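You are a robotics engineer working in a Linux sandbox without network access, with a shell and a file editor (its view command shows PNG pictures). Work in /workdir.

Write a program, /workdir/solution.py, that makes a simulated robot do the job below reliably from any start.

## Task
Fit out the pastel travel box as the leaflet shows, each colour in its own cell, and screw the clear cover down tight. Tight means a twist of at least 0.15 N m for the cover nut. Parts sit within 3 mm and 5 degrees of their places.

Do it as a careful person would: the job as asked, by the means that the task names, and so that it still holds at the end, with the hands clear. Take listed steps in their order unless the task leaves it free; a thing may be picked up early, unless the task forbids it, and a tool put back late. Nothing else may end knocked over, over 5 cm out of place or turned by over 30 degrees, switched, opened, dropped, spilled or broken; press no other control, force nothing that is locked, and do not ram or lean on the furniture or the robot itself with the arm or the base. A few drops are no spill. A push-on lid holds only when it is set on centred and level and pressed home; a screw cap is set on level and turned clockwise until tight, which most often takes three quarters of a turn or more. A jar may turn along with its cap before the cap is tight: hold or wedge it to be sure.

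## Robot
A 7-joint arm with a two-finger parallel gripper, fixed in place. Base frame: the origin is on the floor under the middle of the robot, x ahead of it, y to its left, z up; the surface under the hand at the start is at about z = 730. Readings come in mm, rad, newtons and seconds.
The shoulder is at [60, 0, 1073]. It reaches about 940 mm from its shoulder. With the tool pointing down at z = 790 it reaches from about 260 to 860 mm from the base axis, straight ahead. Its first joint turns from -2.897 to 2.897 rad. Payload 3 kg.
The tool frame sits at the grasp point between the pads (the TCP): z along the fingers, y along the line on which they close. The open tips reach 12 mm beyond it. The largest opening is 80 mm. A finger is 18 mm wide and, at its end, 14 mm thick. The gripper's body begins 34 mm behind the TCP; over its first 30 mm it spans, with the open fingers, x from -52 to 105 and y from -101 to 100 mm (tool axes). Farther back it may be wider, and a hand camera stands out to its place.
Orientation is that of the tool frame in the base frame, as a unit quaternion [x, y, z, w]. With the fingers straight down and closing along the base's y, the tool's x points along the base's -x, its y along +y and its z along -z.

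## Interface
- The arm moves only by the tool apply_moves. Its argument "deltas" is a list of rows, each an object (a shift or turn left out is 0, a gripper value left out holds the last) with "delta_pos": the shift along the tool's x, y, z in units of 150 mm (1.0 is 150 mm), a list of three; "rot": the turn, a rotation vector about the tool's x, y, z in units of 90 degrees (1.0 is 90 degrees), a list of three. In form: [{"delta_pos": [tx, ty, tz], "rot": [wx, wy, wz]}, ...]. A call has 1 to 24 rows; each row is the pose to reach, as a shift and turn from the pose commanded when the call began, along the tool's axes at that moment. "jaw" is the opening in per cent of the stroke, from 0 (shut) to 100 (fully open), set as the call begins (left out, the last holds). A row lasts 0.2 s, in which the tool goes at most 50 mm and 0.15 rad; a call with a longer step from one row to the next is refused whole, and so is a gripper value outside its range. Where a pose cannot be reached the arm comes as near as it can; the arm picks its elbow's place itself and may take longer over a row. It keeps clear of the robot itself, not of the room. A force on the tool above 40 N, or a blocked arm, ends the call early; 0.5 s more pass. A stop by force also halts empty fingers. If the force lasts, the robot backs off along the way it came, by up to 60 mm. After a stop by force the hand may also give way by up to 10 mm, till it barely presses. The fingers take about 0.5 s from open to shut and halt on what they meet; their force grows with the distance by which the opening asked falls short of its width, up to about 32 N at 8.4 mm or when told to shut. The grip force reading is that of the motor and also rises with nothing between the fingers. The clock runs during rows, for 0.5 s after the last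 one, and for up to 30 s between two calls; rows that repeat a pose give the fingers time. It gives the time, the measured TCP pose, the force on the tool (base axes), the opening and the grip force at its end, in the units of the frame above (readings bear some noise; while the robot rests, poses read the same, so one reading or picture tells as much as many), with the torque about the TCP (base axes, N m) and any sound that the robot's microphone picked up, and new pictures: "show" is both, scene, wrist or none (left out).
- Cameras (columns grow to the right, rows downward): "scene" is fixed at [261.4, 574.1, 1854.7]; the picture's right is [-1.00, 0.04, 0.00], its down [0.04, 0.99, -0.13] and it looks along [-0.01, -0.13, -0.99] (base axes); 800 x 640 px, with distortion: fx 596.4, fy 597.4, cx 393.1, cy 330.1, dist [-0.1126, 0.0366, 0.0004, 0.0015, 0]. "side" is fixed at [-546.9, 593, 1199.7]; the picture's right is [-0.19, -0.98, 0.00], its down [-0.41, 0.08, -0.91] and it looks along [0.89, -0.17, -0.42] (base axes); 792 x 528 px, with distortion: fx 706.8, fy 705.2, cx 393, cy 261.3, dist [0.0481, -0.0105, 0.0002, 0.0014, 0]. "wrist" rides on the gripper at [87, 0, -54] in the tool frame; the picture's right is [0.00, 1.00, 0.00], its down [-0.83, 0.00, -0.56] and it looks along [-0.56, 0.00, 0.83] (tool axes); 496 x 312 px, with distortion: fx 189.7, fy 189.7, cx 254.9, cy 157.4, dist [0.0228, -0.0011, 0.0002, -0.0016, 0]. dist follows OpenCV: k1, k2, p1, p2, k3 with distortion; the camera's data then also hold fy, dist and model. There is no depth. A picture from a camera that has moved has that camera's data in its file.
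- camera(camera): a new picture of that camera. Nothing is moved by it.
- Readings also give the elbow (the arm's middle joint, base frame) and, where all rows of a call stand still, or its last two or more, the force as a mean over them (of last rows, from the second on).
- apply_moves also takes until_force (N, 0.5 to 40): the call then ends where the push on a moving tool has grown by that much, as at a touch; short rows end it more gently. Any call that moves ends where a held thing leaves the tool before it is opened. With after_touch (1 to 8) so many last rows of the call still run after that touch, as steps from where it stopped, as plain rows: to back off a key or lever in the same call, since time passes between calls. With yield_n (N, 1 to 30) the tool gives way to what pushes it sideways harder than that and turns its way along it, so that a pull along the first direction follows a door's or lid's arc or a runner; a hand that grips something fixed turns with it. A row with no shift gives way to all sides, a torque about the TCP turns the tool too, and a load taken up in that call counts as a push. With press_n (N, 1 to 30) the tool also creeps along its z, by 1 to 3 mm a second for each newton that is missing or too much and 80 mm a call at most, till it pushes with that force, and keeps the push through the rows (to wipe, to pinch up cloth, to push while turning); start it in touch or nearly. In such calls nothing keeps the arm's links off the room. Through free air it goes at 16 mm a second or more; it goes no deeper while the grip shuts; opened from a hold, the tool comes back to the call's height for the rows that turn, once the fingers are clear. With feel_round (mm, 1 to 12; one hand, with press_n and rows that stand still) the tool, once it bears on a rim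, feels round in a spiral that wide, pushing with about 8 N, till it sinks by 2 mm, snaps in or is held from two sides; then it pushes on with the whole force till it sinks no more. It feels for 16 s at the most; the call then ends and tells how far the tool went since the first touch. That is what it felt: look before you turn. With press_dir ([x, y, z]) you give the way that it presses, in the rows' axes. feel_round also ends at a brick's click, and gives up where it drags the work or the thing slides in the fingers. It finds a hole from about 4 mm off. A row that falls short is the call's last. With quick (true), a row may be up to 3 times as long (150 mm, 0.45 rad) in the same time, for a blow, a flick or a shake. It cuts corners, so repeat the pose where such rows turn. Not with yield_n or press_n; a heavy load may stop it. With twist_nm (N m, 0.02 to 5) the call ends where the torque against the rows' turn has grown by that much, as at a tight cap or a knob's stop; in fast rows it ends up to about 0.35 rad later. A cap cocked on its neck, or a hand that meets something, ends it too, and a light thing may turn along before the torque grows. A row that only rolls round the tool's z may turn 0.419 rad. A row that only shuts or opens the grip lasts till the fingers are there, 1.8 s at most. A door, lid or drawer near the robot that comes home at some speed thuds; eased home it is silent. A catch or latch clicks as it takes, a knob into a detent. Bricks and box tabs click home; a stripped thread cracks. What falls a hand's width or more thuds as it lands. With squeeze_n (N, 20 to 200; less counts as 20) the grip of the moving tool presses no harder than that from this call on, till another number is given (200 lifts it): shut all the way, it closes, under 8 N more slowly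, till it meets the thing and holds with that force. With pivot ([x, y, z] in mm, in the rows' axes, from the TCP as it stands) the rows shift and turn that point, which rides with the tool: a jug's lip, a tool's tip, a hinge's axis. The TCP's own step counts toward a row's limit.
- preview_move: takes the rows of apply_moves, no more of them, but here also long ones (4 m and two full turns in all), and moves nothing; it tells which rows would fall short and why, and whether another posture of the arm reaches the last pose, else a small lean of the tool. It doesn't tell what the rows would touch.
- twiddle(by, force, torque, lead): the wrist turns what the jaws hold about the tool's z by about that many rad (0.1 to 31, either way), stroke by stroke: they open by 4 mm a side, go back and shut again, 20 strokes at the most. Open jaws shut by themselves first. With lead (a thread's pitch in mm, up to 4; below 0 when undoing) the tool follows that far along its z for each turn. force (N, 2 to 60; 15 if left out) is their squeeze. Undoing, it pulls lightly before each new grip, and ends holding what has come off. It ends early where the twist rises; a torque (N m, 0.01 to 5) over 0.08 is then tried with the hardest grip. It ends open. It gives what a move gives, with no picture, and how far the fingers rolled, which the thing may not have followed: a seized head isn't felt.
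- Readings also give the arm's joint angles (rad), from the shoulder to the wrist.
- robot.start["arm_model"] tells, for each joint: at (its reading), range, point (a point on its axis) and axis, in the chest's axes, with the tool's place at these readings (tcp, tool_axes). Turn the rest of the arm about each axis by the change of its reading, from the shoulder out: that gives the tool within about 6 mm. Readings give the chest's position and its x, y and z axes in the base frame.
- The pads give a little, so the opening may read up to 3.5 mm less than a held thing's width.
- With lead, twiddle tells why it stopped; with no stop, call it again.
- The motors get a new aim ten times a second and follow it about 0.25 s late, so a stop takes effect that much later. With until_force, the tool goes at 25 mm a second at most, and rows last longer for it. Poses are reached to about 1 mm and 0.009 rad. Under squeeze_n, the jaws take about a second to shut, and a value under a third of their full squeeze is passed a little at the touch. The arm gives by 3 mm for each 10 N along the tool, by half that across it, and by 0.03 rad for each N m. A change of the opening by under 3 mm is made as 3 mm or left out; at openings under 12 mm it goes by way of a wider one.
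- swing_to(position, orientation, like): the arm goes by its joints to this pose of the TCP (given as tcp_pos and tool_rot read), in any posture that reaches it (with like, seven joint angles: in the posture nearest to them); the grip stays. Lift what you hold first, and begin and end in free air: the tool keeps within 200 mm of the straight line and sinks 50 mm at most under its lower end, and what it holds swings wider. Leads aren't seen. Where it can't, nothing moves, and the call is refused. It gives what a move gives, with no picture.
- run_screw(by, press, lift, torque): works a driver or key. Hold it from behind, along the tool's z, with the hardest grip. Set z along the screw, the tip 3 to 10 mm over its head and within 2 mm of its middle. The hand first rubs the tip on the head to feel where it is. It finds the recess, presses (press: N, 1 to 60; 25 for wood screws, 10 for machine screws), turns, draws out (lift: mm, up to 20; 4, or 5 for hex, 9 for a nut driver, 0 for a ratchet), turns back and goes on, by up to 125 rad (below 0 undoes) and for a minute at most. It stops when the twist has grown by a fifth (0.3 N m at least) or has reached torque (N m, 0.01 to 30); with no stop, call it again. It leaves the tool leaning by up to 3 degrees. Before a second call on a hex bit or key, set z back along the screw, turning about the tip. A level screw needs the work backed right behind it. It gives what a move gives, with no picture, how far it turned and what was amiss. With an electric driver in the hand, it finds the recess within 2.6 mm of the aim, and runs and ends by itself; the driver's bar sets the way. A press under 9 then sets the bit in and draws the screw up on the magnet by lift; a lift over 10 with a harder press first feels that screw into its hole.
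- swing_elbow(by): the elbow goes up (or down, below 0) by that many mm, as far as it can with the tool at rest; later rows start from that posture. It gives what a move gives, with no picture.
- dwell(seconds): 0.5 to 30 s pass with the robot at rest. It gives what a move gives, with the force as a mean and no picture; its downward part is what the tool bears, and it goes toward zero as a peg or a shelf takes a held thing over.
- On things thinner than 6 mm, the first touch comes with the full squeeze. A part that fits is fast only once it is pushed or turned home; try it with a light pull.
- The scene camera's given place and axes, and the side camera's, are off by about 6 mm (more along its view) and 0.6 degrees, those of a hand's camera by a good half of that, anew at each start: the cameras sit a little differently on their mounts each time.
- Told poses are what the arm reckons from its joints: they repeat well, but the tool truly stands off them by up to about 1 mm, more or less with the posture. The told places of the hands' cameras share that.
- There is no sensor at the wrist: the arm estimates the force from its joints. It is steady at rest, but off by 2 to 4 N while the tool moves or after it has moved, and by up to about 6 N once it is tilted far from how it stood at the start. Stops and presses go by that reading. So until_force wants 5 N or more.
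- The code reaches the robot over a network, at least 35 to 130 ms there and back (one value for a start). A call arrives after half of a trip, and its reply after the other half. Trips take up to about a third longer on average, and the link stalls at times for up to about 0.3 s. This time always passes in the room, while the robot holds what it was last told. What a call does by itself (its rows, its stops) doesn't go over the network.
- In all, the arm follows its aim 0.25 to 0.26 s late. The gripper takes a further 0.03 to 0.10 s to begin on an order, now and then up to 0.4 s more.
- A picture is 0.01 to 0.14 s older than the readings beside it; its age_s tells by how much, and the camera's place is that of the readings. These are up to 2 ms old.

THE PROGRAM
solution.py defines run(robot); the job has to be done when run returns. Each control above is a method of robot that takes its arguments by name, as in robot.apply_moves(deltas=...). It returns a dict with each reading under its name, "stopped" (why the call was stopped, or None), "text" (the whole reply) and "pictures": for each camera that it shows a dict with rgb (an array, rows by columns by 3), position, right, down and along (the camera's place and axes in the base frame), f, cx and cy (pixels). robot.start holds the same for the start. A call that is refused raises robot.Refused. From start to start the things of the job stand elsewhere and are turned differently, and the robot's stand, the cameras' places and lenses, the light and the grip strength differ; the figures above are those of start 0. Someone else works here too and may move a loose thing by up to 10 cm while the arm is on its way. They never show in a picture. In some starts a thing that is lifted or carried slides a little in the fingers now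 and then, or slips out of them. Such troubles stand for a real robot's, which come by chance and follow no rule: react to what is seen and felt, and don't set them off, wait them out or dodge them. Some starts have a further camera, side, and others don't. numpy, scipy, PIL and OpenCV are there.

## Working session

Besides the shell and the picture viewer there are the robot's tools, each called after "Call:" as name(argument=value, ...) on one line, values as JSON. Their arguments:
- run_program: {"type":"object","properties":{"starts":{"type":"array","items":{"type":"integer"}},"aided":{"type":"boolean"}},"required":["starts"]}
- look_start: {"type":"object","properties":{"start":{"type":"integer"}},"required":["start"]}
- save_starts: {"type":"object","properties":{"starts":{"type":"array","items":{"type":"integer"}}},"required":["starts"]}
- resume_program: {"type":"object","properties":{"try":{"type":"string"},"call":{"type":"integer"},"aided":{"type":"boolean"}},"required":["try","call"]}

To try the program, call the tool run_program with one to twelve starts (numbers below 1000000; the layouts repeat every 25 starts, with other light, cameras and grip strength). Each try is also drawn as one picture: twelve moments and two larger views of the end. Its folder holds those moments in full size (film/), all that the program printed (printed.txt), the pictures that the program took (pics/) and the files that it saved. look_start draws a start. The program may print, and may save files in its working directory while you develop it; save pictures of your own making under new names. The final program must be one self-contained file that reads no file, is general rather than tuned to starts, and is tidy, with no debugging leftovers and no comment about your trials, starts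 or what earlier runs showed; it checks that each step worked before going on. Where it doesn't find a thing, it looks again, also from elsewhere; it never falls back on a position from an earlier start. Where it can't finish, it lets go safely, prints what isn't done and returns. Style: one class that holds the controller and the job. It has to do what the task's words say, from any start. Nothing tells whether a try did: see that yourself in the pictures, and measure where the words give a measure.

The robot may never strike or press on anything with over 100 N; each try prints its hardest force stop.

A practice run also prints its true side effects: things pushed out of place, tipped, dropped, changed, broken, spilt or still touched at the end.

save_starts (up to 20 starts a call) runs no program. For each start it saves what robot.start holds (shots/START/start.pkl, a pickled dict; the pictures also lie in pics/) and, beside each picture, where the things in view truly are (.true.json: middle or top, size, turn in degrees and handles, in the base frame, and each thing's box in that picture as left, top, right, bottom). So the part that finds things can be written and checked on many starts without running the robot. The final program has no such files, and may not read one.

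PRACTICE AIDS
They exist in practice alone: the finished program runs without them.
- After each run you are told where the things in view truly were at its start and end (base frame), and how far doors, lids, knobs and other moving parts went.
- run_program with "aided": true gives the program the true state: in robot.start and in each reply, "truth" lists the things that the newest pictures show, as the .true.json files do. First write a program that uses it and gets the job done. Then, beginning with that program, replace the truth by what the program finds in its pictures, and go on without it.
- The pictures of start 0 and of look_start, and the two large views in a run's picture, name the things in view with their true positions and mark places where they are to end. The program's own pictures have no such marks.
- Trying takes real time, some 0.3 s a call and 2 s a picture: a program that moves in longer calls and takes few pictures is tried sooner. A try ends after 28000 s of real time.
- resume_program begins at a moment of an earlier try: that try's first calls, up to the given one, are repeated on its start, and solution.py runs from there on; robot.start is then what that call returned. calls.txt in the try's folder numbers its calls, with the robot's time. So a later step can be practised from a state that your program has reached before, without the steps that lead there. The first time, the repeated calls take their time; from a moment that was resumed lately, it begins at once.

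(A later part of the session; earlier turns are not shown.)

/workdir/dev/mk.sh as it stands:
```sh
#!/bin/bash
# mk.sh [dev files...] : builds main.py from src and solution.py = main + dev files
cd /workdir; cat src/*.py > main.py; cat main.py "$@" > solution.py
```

```bash
cd /workdir && cat src/f_parts.py
```

```text
    # ---- the loose parts ----

    def plan(self, views, level, xs, ys):
        """Fuse views on a level above the mat into plans of oriented edges, warm colour, pale wood and brightness."""
        x, y = np.meshgrid(xs, ys)
        points = carry(self.bench, np.dstack([x, y, 0 * x + level]))
        sums, total = np.zeros((5,) + x.shape, np.float32), 1e-3
        for view in views:
            image, valid = self.plan_view(view, self.bench @ shift(z=level), xs, ys,
                                          moved(self.bench, LEAFLET.solids[:1]))
            weight = cv2.erode(np.uint8(valid), np.ones((3, 3))) * unit(points - self.eye(view)[:3, 3])[..., 2] ** 4
            logs = np.log(image / self.white + 15, dtype=np.float32)
            light = logs.mean(2, keepdims=True)
            tones = np.dstack([light, 2 * (logs - light)]) / 8
            square = ((cv2.Sobel(tones, -1, 1, 0) + 1j * cv2.Sobel(tones, -1, 0, 1)) ** 2).sum(2)
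            edge = square / (abs(square) + 0.06 * np.sqrt(abs(square)) + 1e-9)
            warm = np.clip((logs @ WARM - 0.12) / 0.25, 0, 1)
            pale = np.clip((logs @ (0, 1, -1) - abs(logs @ (1, -1, 0) - 0.07) - 0.04) / 0.08, 0, 1)
            sums += weight * np.array([edge.real, edge.imag, warm, pale, light[..., 0]])
            total = total + weight
        return sums / total

    @staticmethod
    def likeness(kind, plans, yaw, in_box):
        """How much the plans look like a part turned by yaw, at every place."""
        cosines, sines, warm, pale, light = plans
        if kind is PASTEL:
            end, side = kind.half[[0, 2]] - (1, 0.5)
            edge = cosines * np.cos(np.radians(2 * yaw), dtype="f") + sines * np.sin(np.radians(2 * yaw), dtype="f")
            sides = np.array([-taps(edge, yaw, np.linspace(6 - end, end - 6, 7), [y]).mean(0) for y in (-side, side)]
                             + [taps(edge, yaw, [x], (-4, 0, 4)).mean(0) for x in (-end, end)])
            clutter = taps(abs(edge), yaw, np.linspace(9 - end, end - 9, 6), [0]).mean(0)
            return (sides.mean(0) + sides.min(0)) / 2 - 0.3 * clutter
        if kind in DIVIDERS:
            end, wood = kind.half[0], pale if in_box else warm
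            line = taps(wood, yaw, np.arange(6 - end, end - 4, 8), [0])
            flanks = [taps(wood, yaw, np.arange(6 - end, end - 4, 16), [y]).mean(0) for y in (-16, 16)]
            beyond = taps(wood, yaw, (-end - 10, -end - 5, end + 5, end + 10), [0]).mean(0)
            return (line.min(0) + line.mean(0)) / 2 - 0.7 * np.maximum(*flanks) - 0.3 * beyond
        disc = cv2.blur(warm, (7, 7))
        disc = disc - (taps(disc, 0, (-17, 17), (-17, 17)).mean(0) + taps(disc, 45, (-17, 17), (-17, 17)).mean(0)) / 2
        if kind is NUT:
            return disc
        ring = np.minimum(*(taps(light, angle, (-3.5, 3.5), (-3.5, 3.5)).min(0) for angle in (0, 45))) - light
        return np.clip(taps(maximum_filter(ring, 5), yaw, (-STUD_X, STUD_X), [0]).min(0) * 5, 0, 1) * disc

    def candidates(self, views, kinds, xs, ys, ground=0):
        """Rough poses of parts, the likeliest first: beside the box or, with a ground, that high up in it."""
        x, y = np.meshgrid(xs, ys)
        over_box = self.over_box(carry(self.bench, np.dstack([x, y, 0 * x])), 35 * (ground > 0))
        found = {kind.name: [] for kind in kinds}
        for level in {level for kind in kinds for level in kind.levels}:
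            plans = self.plan(views, ground + level, xs, ys)
            plans[:3] *= ~over_box | (ground > 0)
            for kind in (kind for kind in kinds if level in kind.levels):
                best, yaws = np.zeros(x.shape), np.zeros(x.shape)
                for yaw in np.arange(0, 180, kind.yaw_step):
                    score = self.likeness(kind, plans, yaw, ground > 0)
                    yaws[score > best] = yaw
                    best = np.maximum(best, score)
                peaks = (best == maximum_filter(best, 11)) & (best > 0.12) & (over_box == (ground > 0))
                found[kind.name] += [(s, self.bench @ shift(u, v, ground + level - kind.rise) @ turn("z", yaw))
                                     for s, u, v, yaw in zip(best[peaks], x[peaks], y[peaks], yaws[peaks])]
        return {name: sorted(poses, key=lambda c: -c[0]) for name, poses in found.items()}

    def find_span(self, view, frame, half, play, breadth):
        """The best pair of edges along a frame's x with no edge between them: its score and its middle."""
        offsets = np.arange(-4 * (half + play + 2), 4 * (half + play + 2) + 1) / 4
        image = self.plan_view(view, frame @ shift(z=8), offsets, np.arange(-breadth, breadth + 0.1, 0.5))[0]
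        logs = np.log(image + 15).mean(0)
        slopes = norm(np.gradient(2 * logs - logs.mean(1, keepdims=True), 0.25, axis=0), axis=1)
        edge = slopes / (slopes + 1)
        spans = [(i - h, i + h) for i in np.flatnonzero(abs(offsets) <= play)
                 for h in range(int(4 * half) - 4, int(4 * half) + 3)]
        return max((edge[[a, b]].mean() + edge[[a, b]].min() - 2 * edge[a + 10:b - 9].max(), offsets[[a, b]].mean())
                   for a, b in spans)

    def spot_in_cell(self, place, view):
        """The best match near a place for a pastel's top: its score and the pastel's pose."""
        length, width, _ = PASTEL.half
        sides, y, yaw = max((*self.find_span(view, place @ turn("z", yaw + 90), width, 8, 18), yaw)
                            for yaw in range(-18, 19))
        pose = place @ turn("z", yaw) @ shift(y=y)
        ends, x = self.find_span(view, pose, length, 6, 6)
        return min(sides, ends), pose @ shift(x)

    def over_box(self, points, margin=0):
        return (abs(carry(inv(self.box), points)[..., :2]) - margin < (164, 72)).all(-1)

    def facing_views(self, views, pose, count=4):
        """The views that show a place best."""
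        def merit(view):
            way = pose[:3, 3] - self.eye(view)[:3, 3]
            return self.sight(view, carry(pose, CORNERS * 12))[1].mean() * -way[2] / norm(way) ** 2

        return [view for view in sorted(views, key=merit, reverse=True)[:count] if merit(view) > 0]

    def examine(self, kind, pose, views, solids):
        """Fit a part at a rough pose: level on the ground or, where that is doubtful, as else it may lie."""
        outside = abs(carry(inv(self.bench), pose[:3, 3])[0]) - MAT_X
        upright = shift(*pose[:3, 3]) @ turn("z", azimuth(pose[:3, 0]))
        quarters = [uprighting(pose) if kind in DIVIDERS or pose[2, 2] < -0.98 else np.eye(4)]
        if kind is NUT and len(views) > 1:
            quarters = [np.eye(4), DOWN]
        fits = [(pose, 0)]
        for quarter in [] if self.over_box(pose[:3, 3]) else quarters:
            axes, level = abs(quarter[:3, :3]), upright @ inv(quarter)
            level[2, 3] = self.bench[2, 3] - MAT_STEP * (outside > 0) + axes[:, 2] @ kind.half
            spread = np.r_[axes @ (3, 3, 0.7), axes @ (0.3, 0.3, min(4, 200 / kind.half[0]) * (kind is not NUT))]
            fits.append(self.fit(kind, level, views, spread, solids))
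        on_edge = abs(outside) < kind.half[0]
        if likeliest(fits)[1] < 0.5 or on_edge:
            handicap, freedom = 0.02 if on_edge else 0.08, min(6, 400 / kind.half[0])
            ground = self.bench[2, 3] - MAT_STEP * (outside > -kind.half[0])
            for guess in [pose] + [upright @ rest for rest in kind.rests]:
                other, agreement = self.fit(kind, guess, views, (3, 3, 4, 6, freedom, freedom), solids)
                if carry(other, kind.edges[:, 0])[:, 2].min() > ground - 3:
                    fits.append((other, agreement - handicap))
        best, quality = likeliest(fits)
        if kind is NUT and abs(best[2, 2]) < 0.98:
            best = best @ turn("z", azimuth(best[2]))
        return best @ uprighting(best) if kind is PASTEL else best, quality

    def trace_cover(self, views):
        """Search the views from where the cover left the fingers for how it leans on the box: a score and its pose."""
        pose = shift(z=self.bench[2, 3] + RIM + 12 - self.dropped[2, 3]) @ self.dropped
        views, best = self.facing_views(views, pose, 6), (pose, 0)
        for pivot in self.random.choice((-STUD_X, 0, STUD_X), 60):
            jump = self.random.normal(size=6) * ((0, 0, 0, 4, 5, 2) if pivot else (6, 6, 8, 4, 5, 2))
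            guess = best[0] @ shift(pivot) @ nudge(jump) @ shift(-pivot)
            best = likeliest([best, self.fit(COVER, guess, views, (5, 5, 5, 4, 2, 2), starts=60)])
        return best[::-1]

    def detect(self, kind, guesses, views, place):
        """Add to the known parts those of a kind that the views bear out, at lists of rough poses or at its place."""
        def examine(pose):
            return self.examine(kind, pose, self.facing_views(views, pose), taken)

        wanted = [step.colour for step in self.steps if step.kind is kind and not step.done]
        taken, found = self.scenery(), []
        occupied = [solid for solid in taken if solid[1] is not COVER.half] + moved(self.bench, HOLDERS) * (kind is NUT)
        fits = [] if place is None else [(*examine(place @ shift(z=3)), 0.3, True)]
        for candidates in guesses:
            tried = []
            for score, pose in candidates:
                fresh = all(norm((pose - other)[:2, 3]) > 12 for other in tried) and len(tried) < len(wanted) + 5
                if fresh and gaps([(pose, np.array([2, 2, 1]))], occupied).min() > 0:
                    tried.append(pose)
                    fits.append((*examine(pose), score, False))
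        for pose, quality, _, fitted in sorted(fits, key=lambda f: -f[1] - 0.3 * f[2]):
            free = fitted or gaps(moved(pose, kind.solids), taken).min() > -3
            if quality > 0.33 and free and self.has_hue(kind, pose, views):
                found.append(SimpleNamespace(kind=kind, pose=pose, quality=quality, colour=None))
                taken = taken + moved(pose, kind.solids)
        self.parts += self.name_colours(found, wanted, views) if kind is PASTEL else found[:len(wanted)]

    def name_colours(self, pastels, colours, views):
        """Match pastels with colours one to one, leaving out those that look like none."""
        shades = [self.shade(PASTEL, part.pose, views) for part in pastels]
        misfits = np.array([[self.misfit(shade, colour) for colour in colours] for shade in shades])
        misfits = misfits.reshape(len(pastels), len(colours))
        costs = np.minimum(misfits, 0.5) - 0.6 * np.array([part.quality for part in pastels])[:, None]
        for row, column in zip(*linear_sum_assignment(costs)):
            pastels[row].colour = colours[column] if misfits[row, column] < 0.5 else None
        return [part for part in pastels if part.colour]

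    @staticmethod
    def misfit(shade, colour):
        return norm((shade - SHADES[colour]) * (1, 0.7, 0.6))

    def look_at(self, spots, height):
        """Views of points from given headings, each from a little elsewhere than before."""
        views = []
        for point, yaw in spots:
            try:
                self.travel(self.vantage(point + self.random.uniform(-15, 15, 3), yaw, height))
                views.append(self.look())
            except Trouble:
                continue
        return views

    def survey(self, step=None):
        """Look over the whole bench and find the loose parts anew; look for a step's part in the box too."""
        spots = ([(x, 110, -90) for x in (0, 250, 430)] + [(x, -110, -90) for x in (430, 250, 0, -250, -480)]
                 + [(x, 110, -90) for x in (-250, -480)] + [(x, 0, 0) for x in range(-540, 441, 140)])
        views = self.look_at([(carry(self.bench, (x, y, 10)), yaw) for x, y, yaw in spots], 230)
        self.bench, _ = self.fit(MAT, self.bench, views, (2, 1, 0, 0, 0, 0.3), self.fixtures(), 20)
        kinds = [kind for kind in KINDS if any(other.kind is kind and not other.done for other in self.steps)]
        candidates = self.candidates(views, kinds, np.arange(-660, 500, CELL), np.arange(-206, 290, CELL))
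        guesses = {kind.name: [candidates[kind.name]] for kind in kinds}
        if step:
            close = self.look_at([(carry(self.box, (x, y, RIM)), yaw)
                                  for y, yaw in ((50, -90), (-50, 0)) for x in (-110, 0, 110)], 160)
            xs, ys = (np.arange(-230, 231, CELL) + middle for middle in (inv(self.bench) @ self.box)[:2, 3])
            guesses[step.kind.name] += [self.candidates(close, [step.kind], xs, ys, ground)[step.kind.name]
                                        for ground in (FLOOR, 20, RIM)]
            views += close
            if step.kind is COVER and self.dropped is not None:
                guesses[COVER.name].append([self.trace_cover(views)])
        self.parts = []
        for kind in kinds:
            self.detect(kind, guesses[kind.name], views, self.box @ step.place if step and step.kind is kind else None)

    def shade(self, kind, pose, views):
        """Two measures of a part's hue, and its brightness against the ground round it."""
        shades, top = [], kind.half[2] * (kind not in DIVIDERS)
        for view in self.facing_views(views, pose):
            face = np.median(self.colours([view], pose @ shift(z=top), kind.half[:2] * 0.6), 0)
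            ground = np.median(self.colours([view], pose @ shift(z=-top), (70, 70)), 0)
            red, green, blue = np.log(face / self.white + 10)
            shades.append([red - green, green - blue, np.log((face.max() + 10) / (ground.max() + 10))])
        return np.median(shades or [np.zeros(3)], 0)

    def has_hue(self, kind, pose, views):
        """Whether a divider or a nut has the colour of its material."""
        if not hasattr(kind, "hue"):
            return True
        hue = self.shade(kind, pose, views)[:2]
        return norm(hue) > 0.4 * norm(kind.hue) and abs(azimuth(hue) - azimuth(kind.hue)) < 15
```

```bash
cd /workdir && cat src/g_hands.py
```

```text
    # ---- taking and setting down ----

    def seat(self, kind, grip, place):
        """The tool pose that puts a part at its place with that grip, if the hand has room there."""
        obstacles = self.fixtures()
        poses = [self.box @ place @ turn("z", yaw) @ inv(grip) for yaw in range(0, 360, kind.symmetry)]
        for pose in sorted(poses, key=lambda p: abs(self.attitude(p)[2] - self.attitude(self.aim)[2])):
            if kind is PASTEL:
                pose = shift(z=RIM + 1.8 - self.tip_height(pose, kind.opening)) @ pose
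            if (angle_between(pose[:3, 2], -UP) < kind.lean and self.reaches(pose)
                    and self.room([pose], kind.opening, obstacles) > 0.5):
                return pose
        return None

    def plan_grasp(self, part, place, dearest=np.inf, obstacles=None):
        """The best way to take a part: with room for the hand, and if possible fit for its place.

        For a divider that lies flat, the finger tips may just touch the ground.
        """
        kind, obstacles = part.kind, obstacles or self.obstacles(part)
        obstacles = [solid for solid, gap in zip(obstacles, gaps([(part.pose, kind.half)], obstacles)[0]) if gap < 130]
        quarter = uprighting(part.pose) if kind in DIVIDERS else np.eye(4)
        height, best = abs(quarter[:3, 2]) @ kind.half, None
        flat = height < kind.half[2]
        for cost, yaw, width, offset, level, roll, pitch in kind.flat_holds if flat else kind.holds:
            if cost >= dearest:
                break
            level += 9 * abs(np.sin(np.radians(pitch))) * flat
            side = quarter @ turn("z", yaw)
            pinch = shift(offset, 0, level) @ DOWN @ turn("y", pitch) @ shift(z=-TIP)
            tool = part.pose @ side @ shift(z=-height) @ turn("x", roll) @ shift(z=height) @ pinch
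            if tool[2, 2] > -0.6:
                continue
            cost += abs(self.attitude(tool)[2] - 200) / 1000 + angle_between(tool[:3, 2], -UP) / 100
            cost += 2 * self.strain(tool)
            cost += 2 * sum(norm((tool - failed)[:3] * (30, 30, 30, 1)) < 9 for failed in self.failed_grasps)
            opening = width + max(10, 4 + 4 * height * abs(np.sin(np.radians(roll))))
            if cost >= dearest or not self.reaches(tool):
                continue
            gap = self.room([shift(z=0.9 * flat) @ tool], opening, obstacles)
            if gap < 0.3:
                continue
            gap = min(gap, self.room([tool @ shift(z=-z) for z in (15, 45)], opening, obstacles))
            cost += 1.5 * max(0, 3 - gap)
            if gap >= 0.3 and cost < dearest:
                grip = inv(side @ pinch)
                square = not flat and width < 30 and not (roll and kind is PASTEL)
                direct = square and self.seat(kind, grip, place) is not None
                cost += 4 * (not direct)
                if cost < dearest:
                    dearest, best = cost, SimpleNamespace(cost=cost, tool=tool, grip=grip, width=width,
                                                          opening=opening, direct=direct, gap=gap)
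        return best

    def view_part(self, part, yaw):
        self.travel(self.vantage(part.pose[:3, 3], yaw, 130 + part.kind.half[0] / 3), opening=40)
        return self.look()

    def locate(self, part, views):
        """Correct a part's pose from close views."""
        pose, quality = self.examine(part.kind, part.pose, views, self.scenery(part))
        if quality < 0.28 or part.colour and self.misfit(self.shade(PASTEL, pose, views), part.colour) > 0.6:
            raise Trouble(f"the {part.kind.name} is not where it was")
        part.pose, part.quality = pose, quality

    def take(self, part, place):
        """Pick a part up; give the grasp, or None where a closer look shows that there is no room for one."""
        grasp = self.plan_grasp(part, place)
        if grasp is None:
            raise Trouble(f"the hand cannot get at the {part.kind.name}")
        heading = azimuth((inv(self.bench) @ grasp.tool)[:3, 0])
        aside = 50 * (part.kind in DIVIDERS) * (1 if self.attitude(grasp.tool)[2] < 200 else -1)
        views = [self.view_part(part, heading + aside)]
        self.locate(part, views)
        for _ in range(3):
            grasp = self.plan_grasp(part, place)
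            if grasp is None:
                return None
            self.travel(grasp.tool @ shift(z=-45), grasp.opening)
            before = part.pose
            views.append(self.look())
            self.locate(part, views)
            if is_small(inv(before) @ part.pose, 2, 3):
                break
        if not is_small(inv(before) @ part.pose, 5, 12):
            raise Trouble(f"it is not clear how the {part.kind.name} lies")
        goal = part.pose @ inv(before) @ grasp.tool
        self.failed_grasps.append(goal)
        self.move(goal @ shift(z=-22))
        if self.move(goal, 5, until_force=8) and norm((goal - self.tool)[:3, 3]) > 2.5:
            raise Trouble(f"the fingers met something on their way to the {part.kind.name}")
        missed = (inv(self.tool) @ goal)[:3, 3]
        self.set_jaws(0)
        if not grasp.width - 3.5 < self.width < grasp.width + 2.5 or self.width < 1.5:
            raise Trouble(f"the fingers did not close on the {part.kind.name}")
        self.held, self.grip = part, shift(missed[0], 0, missed[2]) @ grasp.grip
        if self.follow([goal @ shift(z=-z) for z in (3, 8, 16, 30, 45)], jaw=0) or self.width < 1.5:
            raise Trouble(f"the {part.kind.name} did not come up")
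        self.failed_grasps.pop()
        return grasp

    def measure_grip(self, view, spread):
        """Correct where the held part sits in the fingers; give how far its corners have shifted."""
        kind = self.held.kind
        edges = kind.edges @ self.grip[:3, :3].T
        edges[:, 0] += self.grip[:3, 3]
        model = SimpleNamespace(**{**vars(kind), "edges": edges, "core": moved(self.grip, getattr(kind, "core", []))})
        pose, firm = self.fit(model, self.tool, [view], (0.7, 0.4, 0.7, 0.3, 0.5, 0.3), starts=20)
        slid, quality = self.fit(model, self.tool, [view], spread)
        if quality > firm + 0.12:
            pose = slid
        elif firm < 0.25:
            return 0
        grip = inv(self.tool) @ pose @ self.grip
        change = norm(carry(grip, CORNERS * kind.half) - carry(self.grip, CORNERS * kind.half), axis=1).max()
        self.grip = grip
        return change

    def release(self, opening):
        """Open the fingers and draw them back."""
        self.set_jaws(opening)
        self.held = self.grip = None
        self.follow([shift(z=z) @ self.aim for z in (5, 15, 40)])

    def tool_for(self, pose):
        """The tool pose that has the held part at a pose on the mat, or as near as the finger tips allow."""
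        tool = pose @ inv(self.grip)
        return shift(z=max(0, 1.2 - self.tip_height(tool, self.width + 9))) @ tool

    def set_down(self, pose):
        """Put the held part down at a pose on the bench."""
        part, goal = self.held, self.tool_for(pose)
        self.travel(shift(z=40) @ goal)
        stopped = (self.move(shift(z=5) @ goal, 4, until_force=5)
                   or self.move(self.tool_for(shift(z=-2) @ pose), 1.5, until_force=5))
        if stopped and self.tool[2, 3] > goal[2, 3] + 12:
            raise Trouble(f"something is in the way of the {part.kind.name}")
        part.pose = pose
        self.release(self.width + 9)

    def park(self, shunned=None):
        """Set the held part down on a free and handy spot of the mat, or else where it was taken from.

        It is kept away from a shunned pose. Where setting it level would lean the hand too far,
        the part is left to tip the rest of the way.
        """
        kind, now = self.held.kind, self.tool @ self.grip
        scenery, obstacles = self.scenery() + moved(self.bench, HOLDERS), self.obstacles()
        level = turn("z", azimuth(now[:3, 0])) @ inv(uprighting(now) if kind in DIVIDERS else np.eye(4))
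        lean = swing((level @ inv(self.grip))[:3, 2], -UP)
        spots = [carry(self.bench, (x, y, 0)) for x, y in product(range(-380, 381, 20), range(-170, 61, 20))]
        spots = sorted((spot for spot in spots if shunned is None or norm(spot - shunned[:3, 3]) > 200),
                       key=lambda spot: norm(spot - self.bench[:3, 3]) + norm(spot - now[:3, 3]) / 2)
        for room, limit in product((30, 18, 6), (44, 28)):
            rest = spin(unit(lean) * max(0, norm(lean) - limit)) @ level
            rest = shift(z=abs(rest[2, :3]) @ kind.half) @ rest
            for spot, yaw in product(spots, outward(180, 30)):
                pose = shift(*spot) @ turn("z", yaw) @ rest
                if (self.lies_within(kind, pose, 15 - MAT_X, MAT_X - 15) and not self.strain(pose @ inv(self.grip))
                        and gaps(moved(pose, kind.solids), scenery).min() > room
                        and self.reaches(tool := self.tool_for(pose))
                        and self.room([tool], self.width + 9, obstacles) > 0.3):
                    return self.set_down(pose)
        return self.set_down(self.held.pose)

    def fingertip(self, path, obstacles, yaws, lean=40):
        """The pose, relative to a frame, that rests the shut fingers on it and can follow it along a path; or None."""
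        for pitch, yaw in product(outward(lean, 10), yaws):
            pose = turn("z", yaw) @ DOWN @ turn("y", pitch) @ shift(9 * np.sign(pitch), 0, -TIP)
            tools = [frame @ pose for frame in path]
            if all(map(self.reaches, tools)) and self.room(tools + [shift(z=28) @ tools[0]], 0, obstacles) > 1:
                return pose
        return None

    def push(self, start, way, opening=0, force=7):
        """Lower the fingers at a tool pose and push with them along a way; give how far they got."""
        self.travel(shift(z=35) @ start, opening)
        if self.move(start, 4, until_force=6) and self.tool[2, 3] > start[2, 3] + 3:
            raise Trouble("the fingers met something on their way down")
        self.move(shift(*way) @ start, 4, until_force=force)
        distance = (self.tool - start)[:3, 3] @ unit(way)
        self.move(shift(*unit(way) * -5) @ self.aim, 3)
        self.rise(35)
        return distance

    def drag(self, start, *stops):
        """Press lightly on a part with the shut fingers at one tool pose, and take it along through others."""
        self.travel(shift(z=28) @ start, opening=0)
        self.move(shift(z=10) @ start)
        self.move(shift(z=-4) @ start, 2, until_force=5)
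        sunk = shift(z=self.tool[2, 3] - start[2, 3] - 2.5)
        path = [row for a, b in zip((start, *stops), stops) for row in self.line(a, b, 1 + norm((b - a)[:3, 3]) / 50)]
        self.follow([sunk @ row for row in [start] * 2 + path + [stops[-1]] * 2], until_force=22)
        self.rise(28)

    def has_lane(self, solids, way, obstacles):
        """Whether solids can slide along a way without running into anything."""
        allowed = np.minimum(1, gaps(solids, obstacles).min(0) - 1)
        return all((gaps(moved(shift(*way * t), solids), obstacles).min(0) > allowed).all()
                   for t in np.linspace(0, 1, 12))

    def lanes(self, part, place):
        """The ways by which a part can slide, if on its edge only lengthwise, to where the hand can take it."""
        kind, obstacles, on_edge = part.kind, self.obstacles(part), stands_on_edge(part)
        dearest = 3 if on_edge else 10 if lies_flat(part) else 8
        for distance, angle in product((30, 60, 100, 140, 180), range(0, 360, 180 if on_edge else 45)):
            way = turn("z", azimuth(part.pose[:3, 0]) + angle)[:3, 0] * distance
            target = SimpleNamespace(kind=kind, pose=shift(*way) @ part.pose)
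            if (self.lies_within(kind, target.pose) and self.has_lane(moved(part.pose, kind.solids), way, obstacles)
                    and self.plan_grasp(target, place, dearest, obstacles)):
                yield way, angle % 90 == 0

    def shove(self, part, place):
        """Push a part from behind, or draw it under the finger tips, into the open; tell whether there was a way."""
        def along(frame, way):
            return [shift(*way * t) @ frame for t in np.linspace(0, 1, 8)]

        kind, obstacles = part.kind, self.obstacles(part)
        corners = carry(part.pose, CORNERS * kind.half)
        for way, square in self.lanes(part, place):
            ahead, heading = unit(way), turn("z", azimuth(way))
            rear = corners[np.argsort(corners @ ahead)[:4]]
            for height in (2, 8) * square:
                behind = shift(*(rear.mean(0) - 24 * ahead)[:2], rear[:, 2].min() + height) @ heading
                touch = self.fingertip(along(behind, way + 15 * ahead), obstacles, (0, 180, 90, 270))
                run_up = 0 if touch is None else self.room([behind @ touch], 0, moved(part.pose, kind.solids))
                if run_up > 3 and behind[2, 3] < rear[:, 2].max() - 1:
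                    pushed = self.push(behind @ touch, way + ahead * run_up) - run_up
                    part.pose = shift(*ahead * max(pushed, 0)) @ part.pose
                    return True
            top = shift(*(part.pose[:3, 3] + UP * kind.half.min() - 3 * ahead)) @ turn("z", azimuth(part.pose[:3, 0]))
            touch = self.fingertip(along(top, way), obstacles, (90, 270, 60, 120, 240, 300))
            if touch is not None and not stands_on_edge(part):
                self.drag(top @ touch, shift(*way) @ top @ touch)
                part.pose = shift(*way) @ part.pose
                return True
        return False

    def draw_out(self, part, place):
        """Draw a flat divider out from behind the box, along its wall; tell whether there was a way."""
        kind, obstacles, seen = part.kind, self.obstacles(part), inv(self.box) @ part.pose
        (x, y, z), yaw = seen[:3, 3], azimuth(seen[:3, 0])
        if not (lies_flat(part) and y > 70 and abs(x) < 200):
            return False
        top = self.box @ shift(x, y, z + 2) @ turn("z", wrap(yaw, 180)) @ shift(y=4)
        lying = shift(0, -4, -2) @ turn("z", yaw - wrap(yaw, 180)) @ inv(uprighting(seen))
        for out, side in product((210, 240, 275), (1, -1) if x > 0 else (-1, 1)):
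            first, last = (self.box @ shift(along, 80.2, 5) for along in (x, side * (out - kind.half[0])))
            target, touch = last @ lying, self.fingertip([top, first, last], self.scenery(part), (90, 270))
            if (touch is not None and self.has_lane(moved(first @ lying, kind.solids), (last - first)[:3, 3], obstacles)
                    and self.plan_grasp(SimpleNamespace(kind=kind, pose=target), place, 10, obstacles)):
                self.drag(top @ touch, first @ touch, last @ touch)
                part.pose = target
                return True
        return False

    def shift_box(self, part, place):
        """Push the box a little way off a part beside it, from the inside; tell whether that was of use."""
        box, solids = self.box, moved(self.box, self.contents())
        side = -np.sign(carry(inv(box), part.pose[:3, 3])[1])
        start, ahead = box @ shift(0, 41 * side, FLOOR + 5) @ turn("z", -90) @ DOWN @ shift(z=-TIP), box[:3, 1] * side
        others = [solid for solid in self.obstacles(part) if not any(np.allclose(solid[0], own) for own, _ in solids)]
        if not (self.reaches(start) and self.room([start], 60, solids) > 2
                and gaps(moved(part.pose, part.kind.solids), solids).min() < 50):
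            return False
        for way in (12 * ahead, 22 * ahead):
            if norm((box - self.bench)[:3, 3] + way) < 32 and self.has_lane(solids, way, others):
                grasp = self.plan_grasp(part, place, 10, others + moved(shift(*way), solids))
                if grasp and (grasp.direct and grasp.gap > 2 or lies_flat(part)):
                    self.box = shift(*ahead * (self.push(start, way + 5 * ahead, 60, 15) - 5)) @ box
                    self.regain_box()
                    return True
        return False

    def make_way(self, part, place):
        """See to it that the hand can get at a part, by pushing it or the box or by moving small neighbours aside."""
        def distance(other):
            return gaps([(other.pose, other.kind.half)], [(part.pose, part.kind.half)]).min()

        for _ in range(5):
            grasp = self.plan_grasp(part, place)
            if grasp and (grasp.gap > 2 or lies_flat(part)):
                return
            self.locate(part, [self.view_part(part, yaw) for yaw in (-90, -30)])
            if (self.draw_out(part, place) or self.shift_box(part, place)
                    or not (grasp and grasp.direct) and self.shove(part, place)):
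                continue
            neighbours = [other for other in sorted(self.loose_parts(part), key=distance)
                          if other.kind in SMALL and distance(other) < 130 and self.plan_grasp(other, place)]
            if grasp or not neighbours:
                return
            if self.take(neighbours[0], place):
                self.park(part.pose)

    def lies_within(self, kind, pose, left=-640, right=460):
        x, y, _ = carry(inv(self.bench) @ pose, CORNERS * kind.half).T
        return -195 < y.min() and y.max() < 280 and left < x.min() and x.max() < right

    def choose_edge(self, brink, path):
        """The stretch of the mat's side edges that is best for standing up the held divider.

        It gives that stretch's frame, the fingers' pose along their path, and the loose parts that lie there.
        """
        span, sites = self.held.kind.half[0], []
        fixed = self.fixtures() + moved(self.bench, MAT.solids + HOLDERS)
        for lean, side, y in product((0, 10), (-1, 1), np.arange(span - 190, 280 - span, 10)):
            edge = self.bench @ shift(side * MAT_X, y, -MAT_STEP) @ turn("z", 90 - 90 * side)
            tool = self.tool_for(edge @ brink)
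            touch = self.fingertip([edge @ frame for frame in path], fixed, (0, 180), lean)
            if touch is None or not self.reaches(tool) or self.room([tool], self.width + 9, fixed) < 0.3:
                continue
            yard = [block((-30, 60), (-span - 12, span + 12), (0, 40), edge)]
            near = [(gaps(yard, moved(part.pose, part.kind.solids)).min(), part) for part in self.loose_parts()]
            bother = sum(1 if part.kind in SMALL else 10 for gap, part in near if gap < 0)
            bother += sum(gap < 12 for gap, _ in near) / 10 + lean / 20 + abs(y + 60) / 500
            sites.append((bother, edge, touch, [part for gap, part in near if gap < 0]))
        if not sites:
            raise Trouble("the mat's edge is out of reach")
        return min(sites, key=lambda site: site[0])[1:]

    def stand_up(self, place):
        """Lay a divider that is held flat half over the mat's edge, tip it down, and push it upright against that edge.

        If there is no room for that, put it aside and clear the edge first.
        """
        part, down = self.held, np.sign((self.tool @ self.grip)[2, 1])
        brink = shift(-0.5, 0, MAT_STEP + 2) @ turn("z", -90 * down) @ turn("x", 90 * down)
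        over, tipped, beside = path = shift(14, 0, 13), shift(17.5, 0, 7), shift(33, 0, 1.6)
        edge, touch, in_the_way = self.choose_edge(brink, path)
        if in_the_way:
            self.park(edge)
            for other in in_the_way:
                self.make_way(other, place)
                if self.take(other, place):
                    self.park(edge)
            return
        self.travel(self.vantage(carry(edge, (55, 0, 0)), -90, 150))
        view = self.look()
        edge = self.fit(MAT, self.bench, [view], (2, 0, 0, 0, 0, 0), self.scenery())[0] @ inv(self.bench) @ edge
        self.measure_grip(view, (3, 0.3, 1, 0.3, 2, 0.3))
        self.set_down(edge @ brink)
        self.travel(shift(z=25) @ edge @ over @ touch, opening=0)
        for frame in (over, tipped):
            self.move(edge @ frame @ touch, 1.5, until_force=6)
        self.rise(30)
        self.push(edge @ beside @ touch, -33 * edge[:3, 0])
        part.pose = edge @ shift(2.5, 0, 8) @ turn("z", 90)
```

```bash
cd /workdir && cat src/h_job.py
```

```text
    # ---- the job ----

    def present(self, step):
        """Bring the held part just over its place; give the tool pose that seats it."""
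        def goal():
            pose = self.seat(step.kind, self.grip, step.place)
            if pose is None:
                raise Trouble(f"the {step.kind.name} does not sit well in the fingers")
            return pose

        def above(height):
            pose = goal()
            sunk = (self.box @ step.place - pose @ self.grip)[2, 3]
            return shift(z=step.kind.entry + height + sunk) @ pose

        turning = 1.5 if step.kind is COVER else 0.3
        self.measure_grip(self.watch_box(lambda: above(50)), (3, 0.4, 3, 0.3, 4, turning))
        for _ in range(3):
            if self.measure_grip(self.watch_box(lambda: above(0), 1), (2, 0.4, 2, 0.3, 3, turning)) < 2:
                break
        self.move(above(-4))
        return goal()

    def insert(self, kind, goal):
        """Lower the held part, feeling round for the opening wherever it catches."""
        for reach in (0, 1.2, 1.2, 2, 2, 3):
            if reach:
                part, angles = self.aim @ self.grip, np.radians(np.arange(22) * 50)
                radii = reach * np.minimum(1, 0.3 + np.arange(22) / 14)
                sway = 0 if kind is NUT else np.degrees(0.7 / kind.half[0])
                path = [nudge((r * np.cos(a), r * np.sin(a), -2, 0, 0, sway * r * np.sin(a * 0.45)))
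                        for a, r in zip(angles, radii)] + [shift(z=-2)]
                self.follow([part @ row @ inv(self.grip) for row in path])
            stopped = self.move(shift(z=goal[2, 3] - self.aim[2, 3] - 3) @ self.aim, 4, until_force=6)
            if self.width < 1.5:
                raise Trouble(f"the {kind.name} left the fingers")
            if not stopped or self.tool[2, 3] - goal[2, 3] < kind.slack:
                return
        self.move(shift(z=goal[2, 3] + kind.entry + 10 - self.aim[2, 3]) @ self.aim, 5)
        raise Trouble(f"the {kind.name} does not go in")

    def press(self, step, along):
        """Push on a divider's top with the shut fingers; give how far it stands proud."""
        poses = [self.box @ step.place @ shift(along, 0, 8) @ turn("z", yaw) @ DOWN @ shift(z=-TIP) for yaw in (0, 180)]
        pose = min(filter(self.reaches, poses), key=lambda p: abs(self.attitude(p)[2] - self.attitude(self.aim)[2]))
        self.travel(shift(z=28) @ pose, opening=0)
        self.move(shift(z=14) @ pose)
        self.move(shift(z=-4) @ pose, 2.5, until_force=8)
        proud = self.tool[2, 3] - pose[2, 3]
        self.move(shift(z=28) @ pose)
        return proud

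    def deviation(self, step):
        """Take a close look at a fitted part; give its pose relative to its place."""
        kind, yaw = step.kind, azimuth((inv(self.bench) @ self.aim)[:3, 0])
        view = self.watch_box(lambda: self.vantage((self.box @ step.place)[:3, 3], yaw, 110 + kind.half[0] / 2))
        place = self.box @ step.place
        if kind is PASTEL:
            score, pose = self.spot_in_cell(place, view)
            present = score > 0.18 and self.misfit(self.shade(kind, pose, [view]), step.colour) < 0.55
        else:
            hiding = [solid for solid in self.fixtures() if norm((solid[0] - place)[:3, 3]) > 1]
            pose, quality = self.fit(kind, place, [view], (3, 3, 0.4, 0.3, 0.3, min(3, 120 / kind.half[0])), hiding)
            present = quality > 0.27
        if not present:
            raise Trouble(f"the {step.name} is not in its place")
        return inv(place) @ pose

    def align(self, step):
        """Check a pastel in its cell, and draw it to the middle under the finger tips if it lies off."""
        for distance, angle in ((1.4, 2.5), (1.6, 3), (2, 3.5), (2.3, 4)):
            error = self.deviation(step)
            if is_small(error, distance, angle):
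                return
            top = self.box @ step.place @ shift(z=9.5)
            start = top @ shift(*error[:2, 3]) @ turn("z", azimuth(error[:3, 0]))
            touch = self.fingertip([shift(z=1.5) @ top], self.fixtures(), (90, 270))
            if touch is None:
                break
            self.drag(start @ touch, top @ touch)
        raise Trouble(f"the {step.name} does not lie straight")

    def wrench(self, way):
        """Give a nut three quarters of a turn; tell whether it stood so fast that its flats forced the fingers apart.

        That takes about twice the twist that counts as tight, and shows more clearly than the arm's torque does.
        The fingers close by stages, so that they do not jolt the box and shake the pastels.
        """
        for opening in (30.5, 26.5, 22.5, 0):
            self.set_jaws(opening)
        narrowest = self.width
        if narrowest < 20:
            raise Trouble("the fingers did not close on the nut")
        for _ in range(18):
            self.follow([self.aim @ turn("z", 15 * way)])
            narrowest = min(narrowest, self.width)
            if self.width > narrowest + 1:
                return True
        self.set_jaws(NUT.opening)
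        back = [self.aim @ turn("z", -way * angle) for angle in np.linspace(22.5, 270, 12)]
        self.follow(back + [back[-1] @ shift(z=0.75 * PITCH * way)])
        return False

    def tighten(self, step):
        """Screw a nut down till it is tight; if it binds before it is down, undo it a little and go on."""
        def over(height, way=1):
            bearing = self.attitude(self.box @ step.place @ DOWN)[1]
            return shift(*carry(self.box @ step.place, UP * height)) @ turn("z", bearing + 220 + 135 * way) @ DOWN

        proud, fast = 5, False
        for _ in range(8):
            view = self.watch_box(lambda: over(50), 4, NUT.opening)
            nut, quality = self.fit(NUT, self.box @ step.place @ shift(z=proud), [view], (0.3, 0.3, 3, 0, 0, 0))
            if quality < 0.3:
                raise Trouble("the nut is not on its stud")
            proud = max(0, (nut - self.box @ step.place)[2, 3])
            if fast and proud < 2.8:
                return
            way, strokes = (-1, 1) if fast else (1, 5)
            self.travel(over(30, way))
            self.move(over(proud + 8.5, way), 5, until_force=8)
            fast = any(self.wrench(way) for _ in range(strokes)) and way > 0
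            proud = (self.aim - self.box @ step.place)[2, 3] - 8.5
            self.release(NUT.opening)
        raise Trouble("the nut does not get tight")

    def choose(self, step):
        """The loose part for a step; of several, first one in the box, last one that lies flat, else the hindmost."""
        parts = [part for part in self.parts if part.kind is step.kind and part.colour == step.colour]
        if not parts:
            raise Trouble(f"the {step.name} is not to be seen")
        return min(parts, key=lambda part: (not self.over_box(part.pose[:3, 3]), lies_flat(part),
                                            gaps([(part.pose, np.ones(3))], moved(self.bench, LEAFLET.solids)).min()))

    def fetch(self, step, part):
        """Take a part, setting it down and taking it anew till the grip is fit for its place."""
        for _ in range(5):
            self.make_way(part, step.place)
            grasp = self.take(part, step.place)
            if grasp is None:
                continue
            if grasp.direct:
                return
            if step.kind in DIVIDERS and abs(self.grip[1, 2]) > 0.7:
                self.stand_up(step.place)
            else:
                self.park()
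        raise Trouble(f"there is no good grip on the {step.name}")

    def bring(self, step, part):
        """Fetch a part and put it in its place. A nut that slips right down its stud is upside down."""
        for _ in range(3):
            self.fetch(step, part)
            goal = self.present(step)
            if step.kind is PASTEL:
                self.move(goal, 4, until_force=6)
            else:
                self.insert(step.kind, goal)
            if step.kind is not NUT or self.tool[2, 3] > goal[2, 3] + 3:
                part.pose = self.box @ step.place
                return self.release(step.kind.opening)
            self.rise(40)
            self.park()
            part.pose = part.pose @ turn("x", 180)
        raise Trouble("the nut does not catch its thread")

    def install(self, step):
        """Fit one part and check it. A pastel that is in its cell or a nut that is on its stud stays there."""
        kind, part = step.kind, self.choose(step)
        x, y, z = carry(inv(self.box @ step.place), part.pose[:3, 3])
        aside = max(abs(x), abs(y))
        if not (kind is PASTEL and aside < 10 and z < 3 or kind is NUT and aside < 4 and z < 12):
            self.bring(step, part)
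        if kind is NUT:
            self.tighten(step)
        if kind in DIVIDERS and max(abs(self.press(step, sign * kind.half[0] * 0.7)) for sign in (1, -1)) > 2:
            raise Trouble(f"the {step.name} is not home")
        if kind is PASTEL:
            self.align(step)
        elif not is_small(self.deviation(step), 3, 5):
            raise Trouble(f"the {step.name} is not in its place")
        self.parts = [other for other in self.parts if other is not part]
        step.done = True

    def recheck(self, step):
        """Look at a fitted pastel once more; one that has shifted is fitted again."""
        if not step.done:
            return self.install(step)
        step.done = False
        if not is_small(self.deviation(step), 2.3, 4):
            raise Trouble(f"the {step.name} has shifted")
        step.done = True

    def let_go(self):
        """Put down what is held and take the empty hand up."""
        if self.held and self.width > 1.5:
            self.rise(30)
            self.regain_box()
            self.park()
        elif self.held and self.held.kind is COVER:
            self.dropped = self.tool @ self.grip
        self.held = self.grip = None
        self.set_jaws(min(80, self.width + 8))
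        self.rise(60)

    def persist(self, action, step=None):
        """Try an action till it works, finding out anew where things are after each mishap."""
        for attempt in range(ATTEMPTS):
            try:
                if attempt and self.box is not None:
                    self.let_go()
                self.unwind()
                if attempt and step:
                    self.regain_box()
                    self.survey(step)
                return action(step) if step else action()
            except (Trouble, self.robot.Refused):
                if attempt == ATTEMPTS - 1:
                    raise

    def work(self):
        try:
            self.persist(self.find_box)
            self.persist(self.survey)
            for step in self.steps:
                for earlier in self.steps:
                    if step.kind is COVER and earlier.kind is PASTEL:
                        self.persist(self.recheck, earlier)
                self.persist(self.install, step)
            print("The box is fitted out and both nuts are tight.")
        except (Trouble, self.robot.Refused) as trouble:
            print(f"Stopped: {trouble}. Not done:", ", ".join(step.name for step in self.steps if not step.done))
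        try:
            self.let_go()
        except (Trouble, self.robot.Refused):
            self.move(shift(z=-150) @ self.aim, 4, until_force=5)
            self.release(min(80, self.width + 10))


def run(robot):
    BoxFitter(robot).work()
```

```bash
cd /workdir && dev/mk.sh && cmp main.py solution.py && python -c "import ast;ast.parse(open('solution.py').read());print('ok')" && grep -n -E "open\(|pickle|truth|dbg|import |print\(" solution.py; wc solution.py; cp solution.py /tmp/final_083.py
```

```text
ok
8:from itertools import product
9:from types import SimpleNamespace
11:import cv2
12:import numpy as np
13:from numpy.linalg import inv, norm
14:from scipy.ndimage import maximum_filter
15:from scipy.optimize import linear_sum_assignment
16:from scipy.spatial.transform import Rotation
1538:            print("The box is fitted out and both nuts are tight.")
1540:            print(f"Stopped: {trouble}. Not done:", ", ".join(step.name for step in self.steps if not step.done))
 1549 10664 84279 solution.py
```

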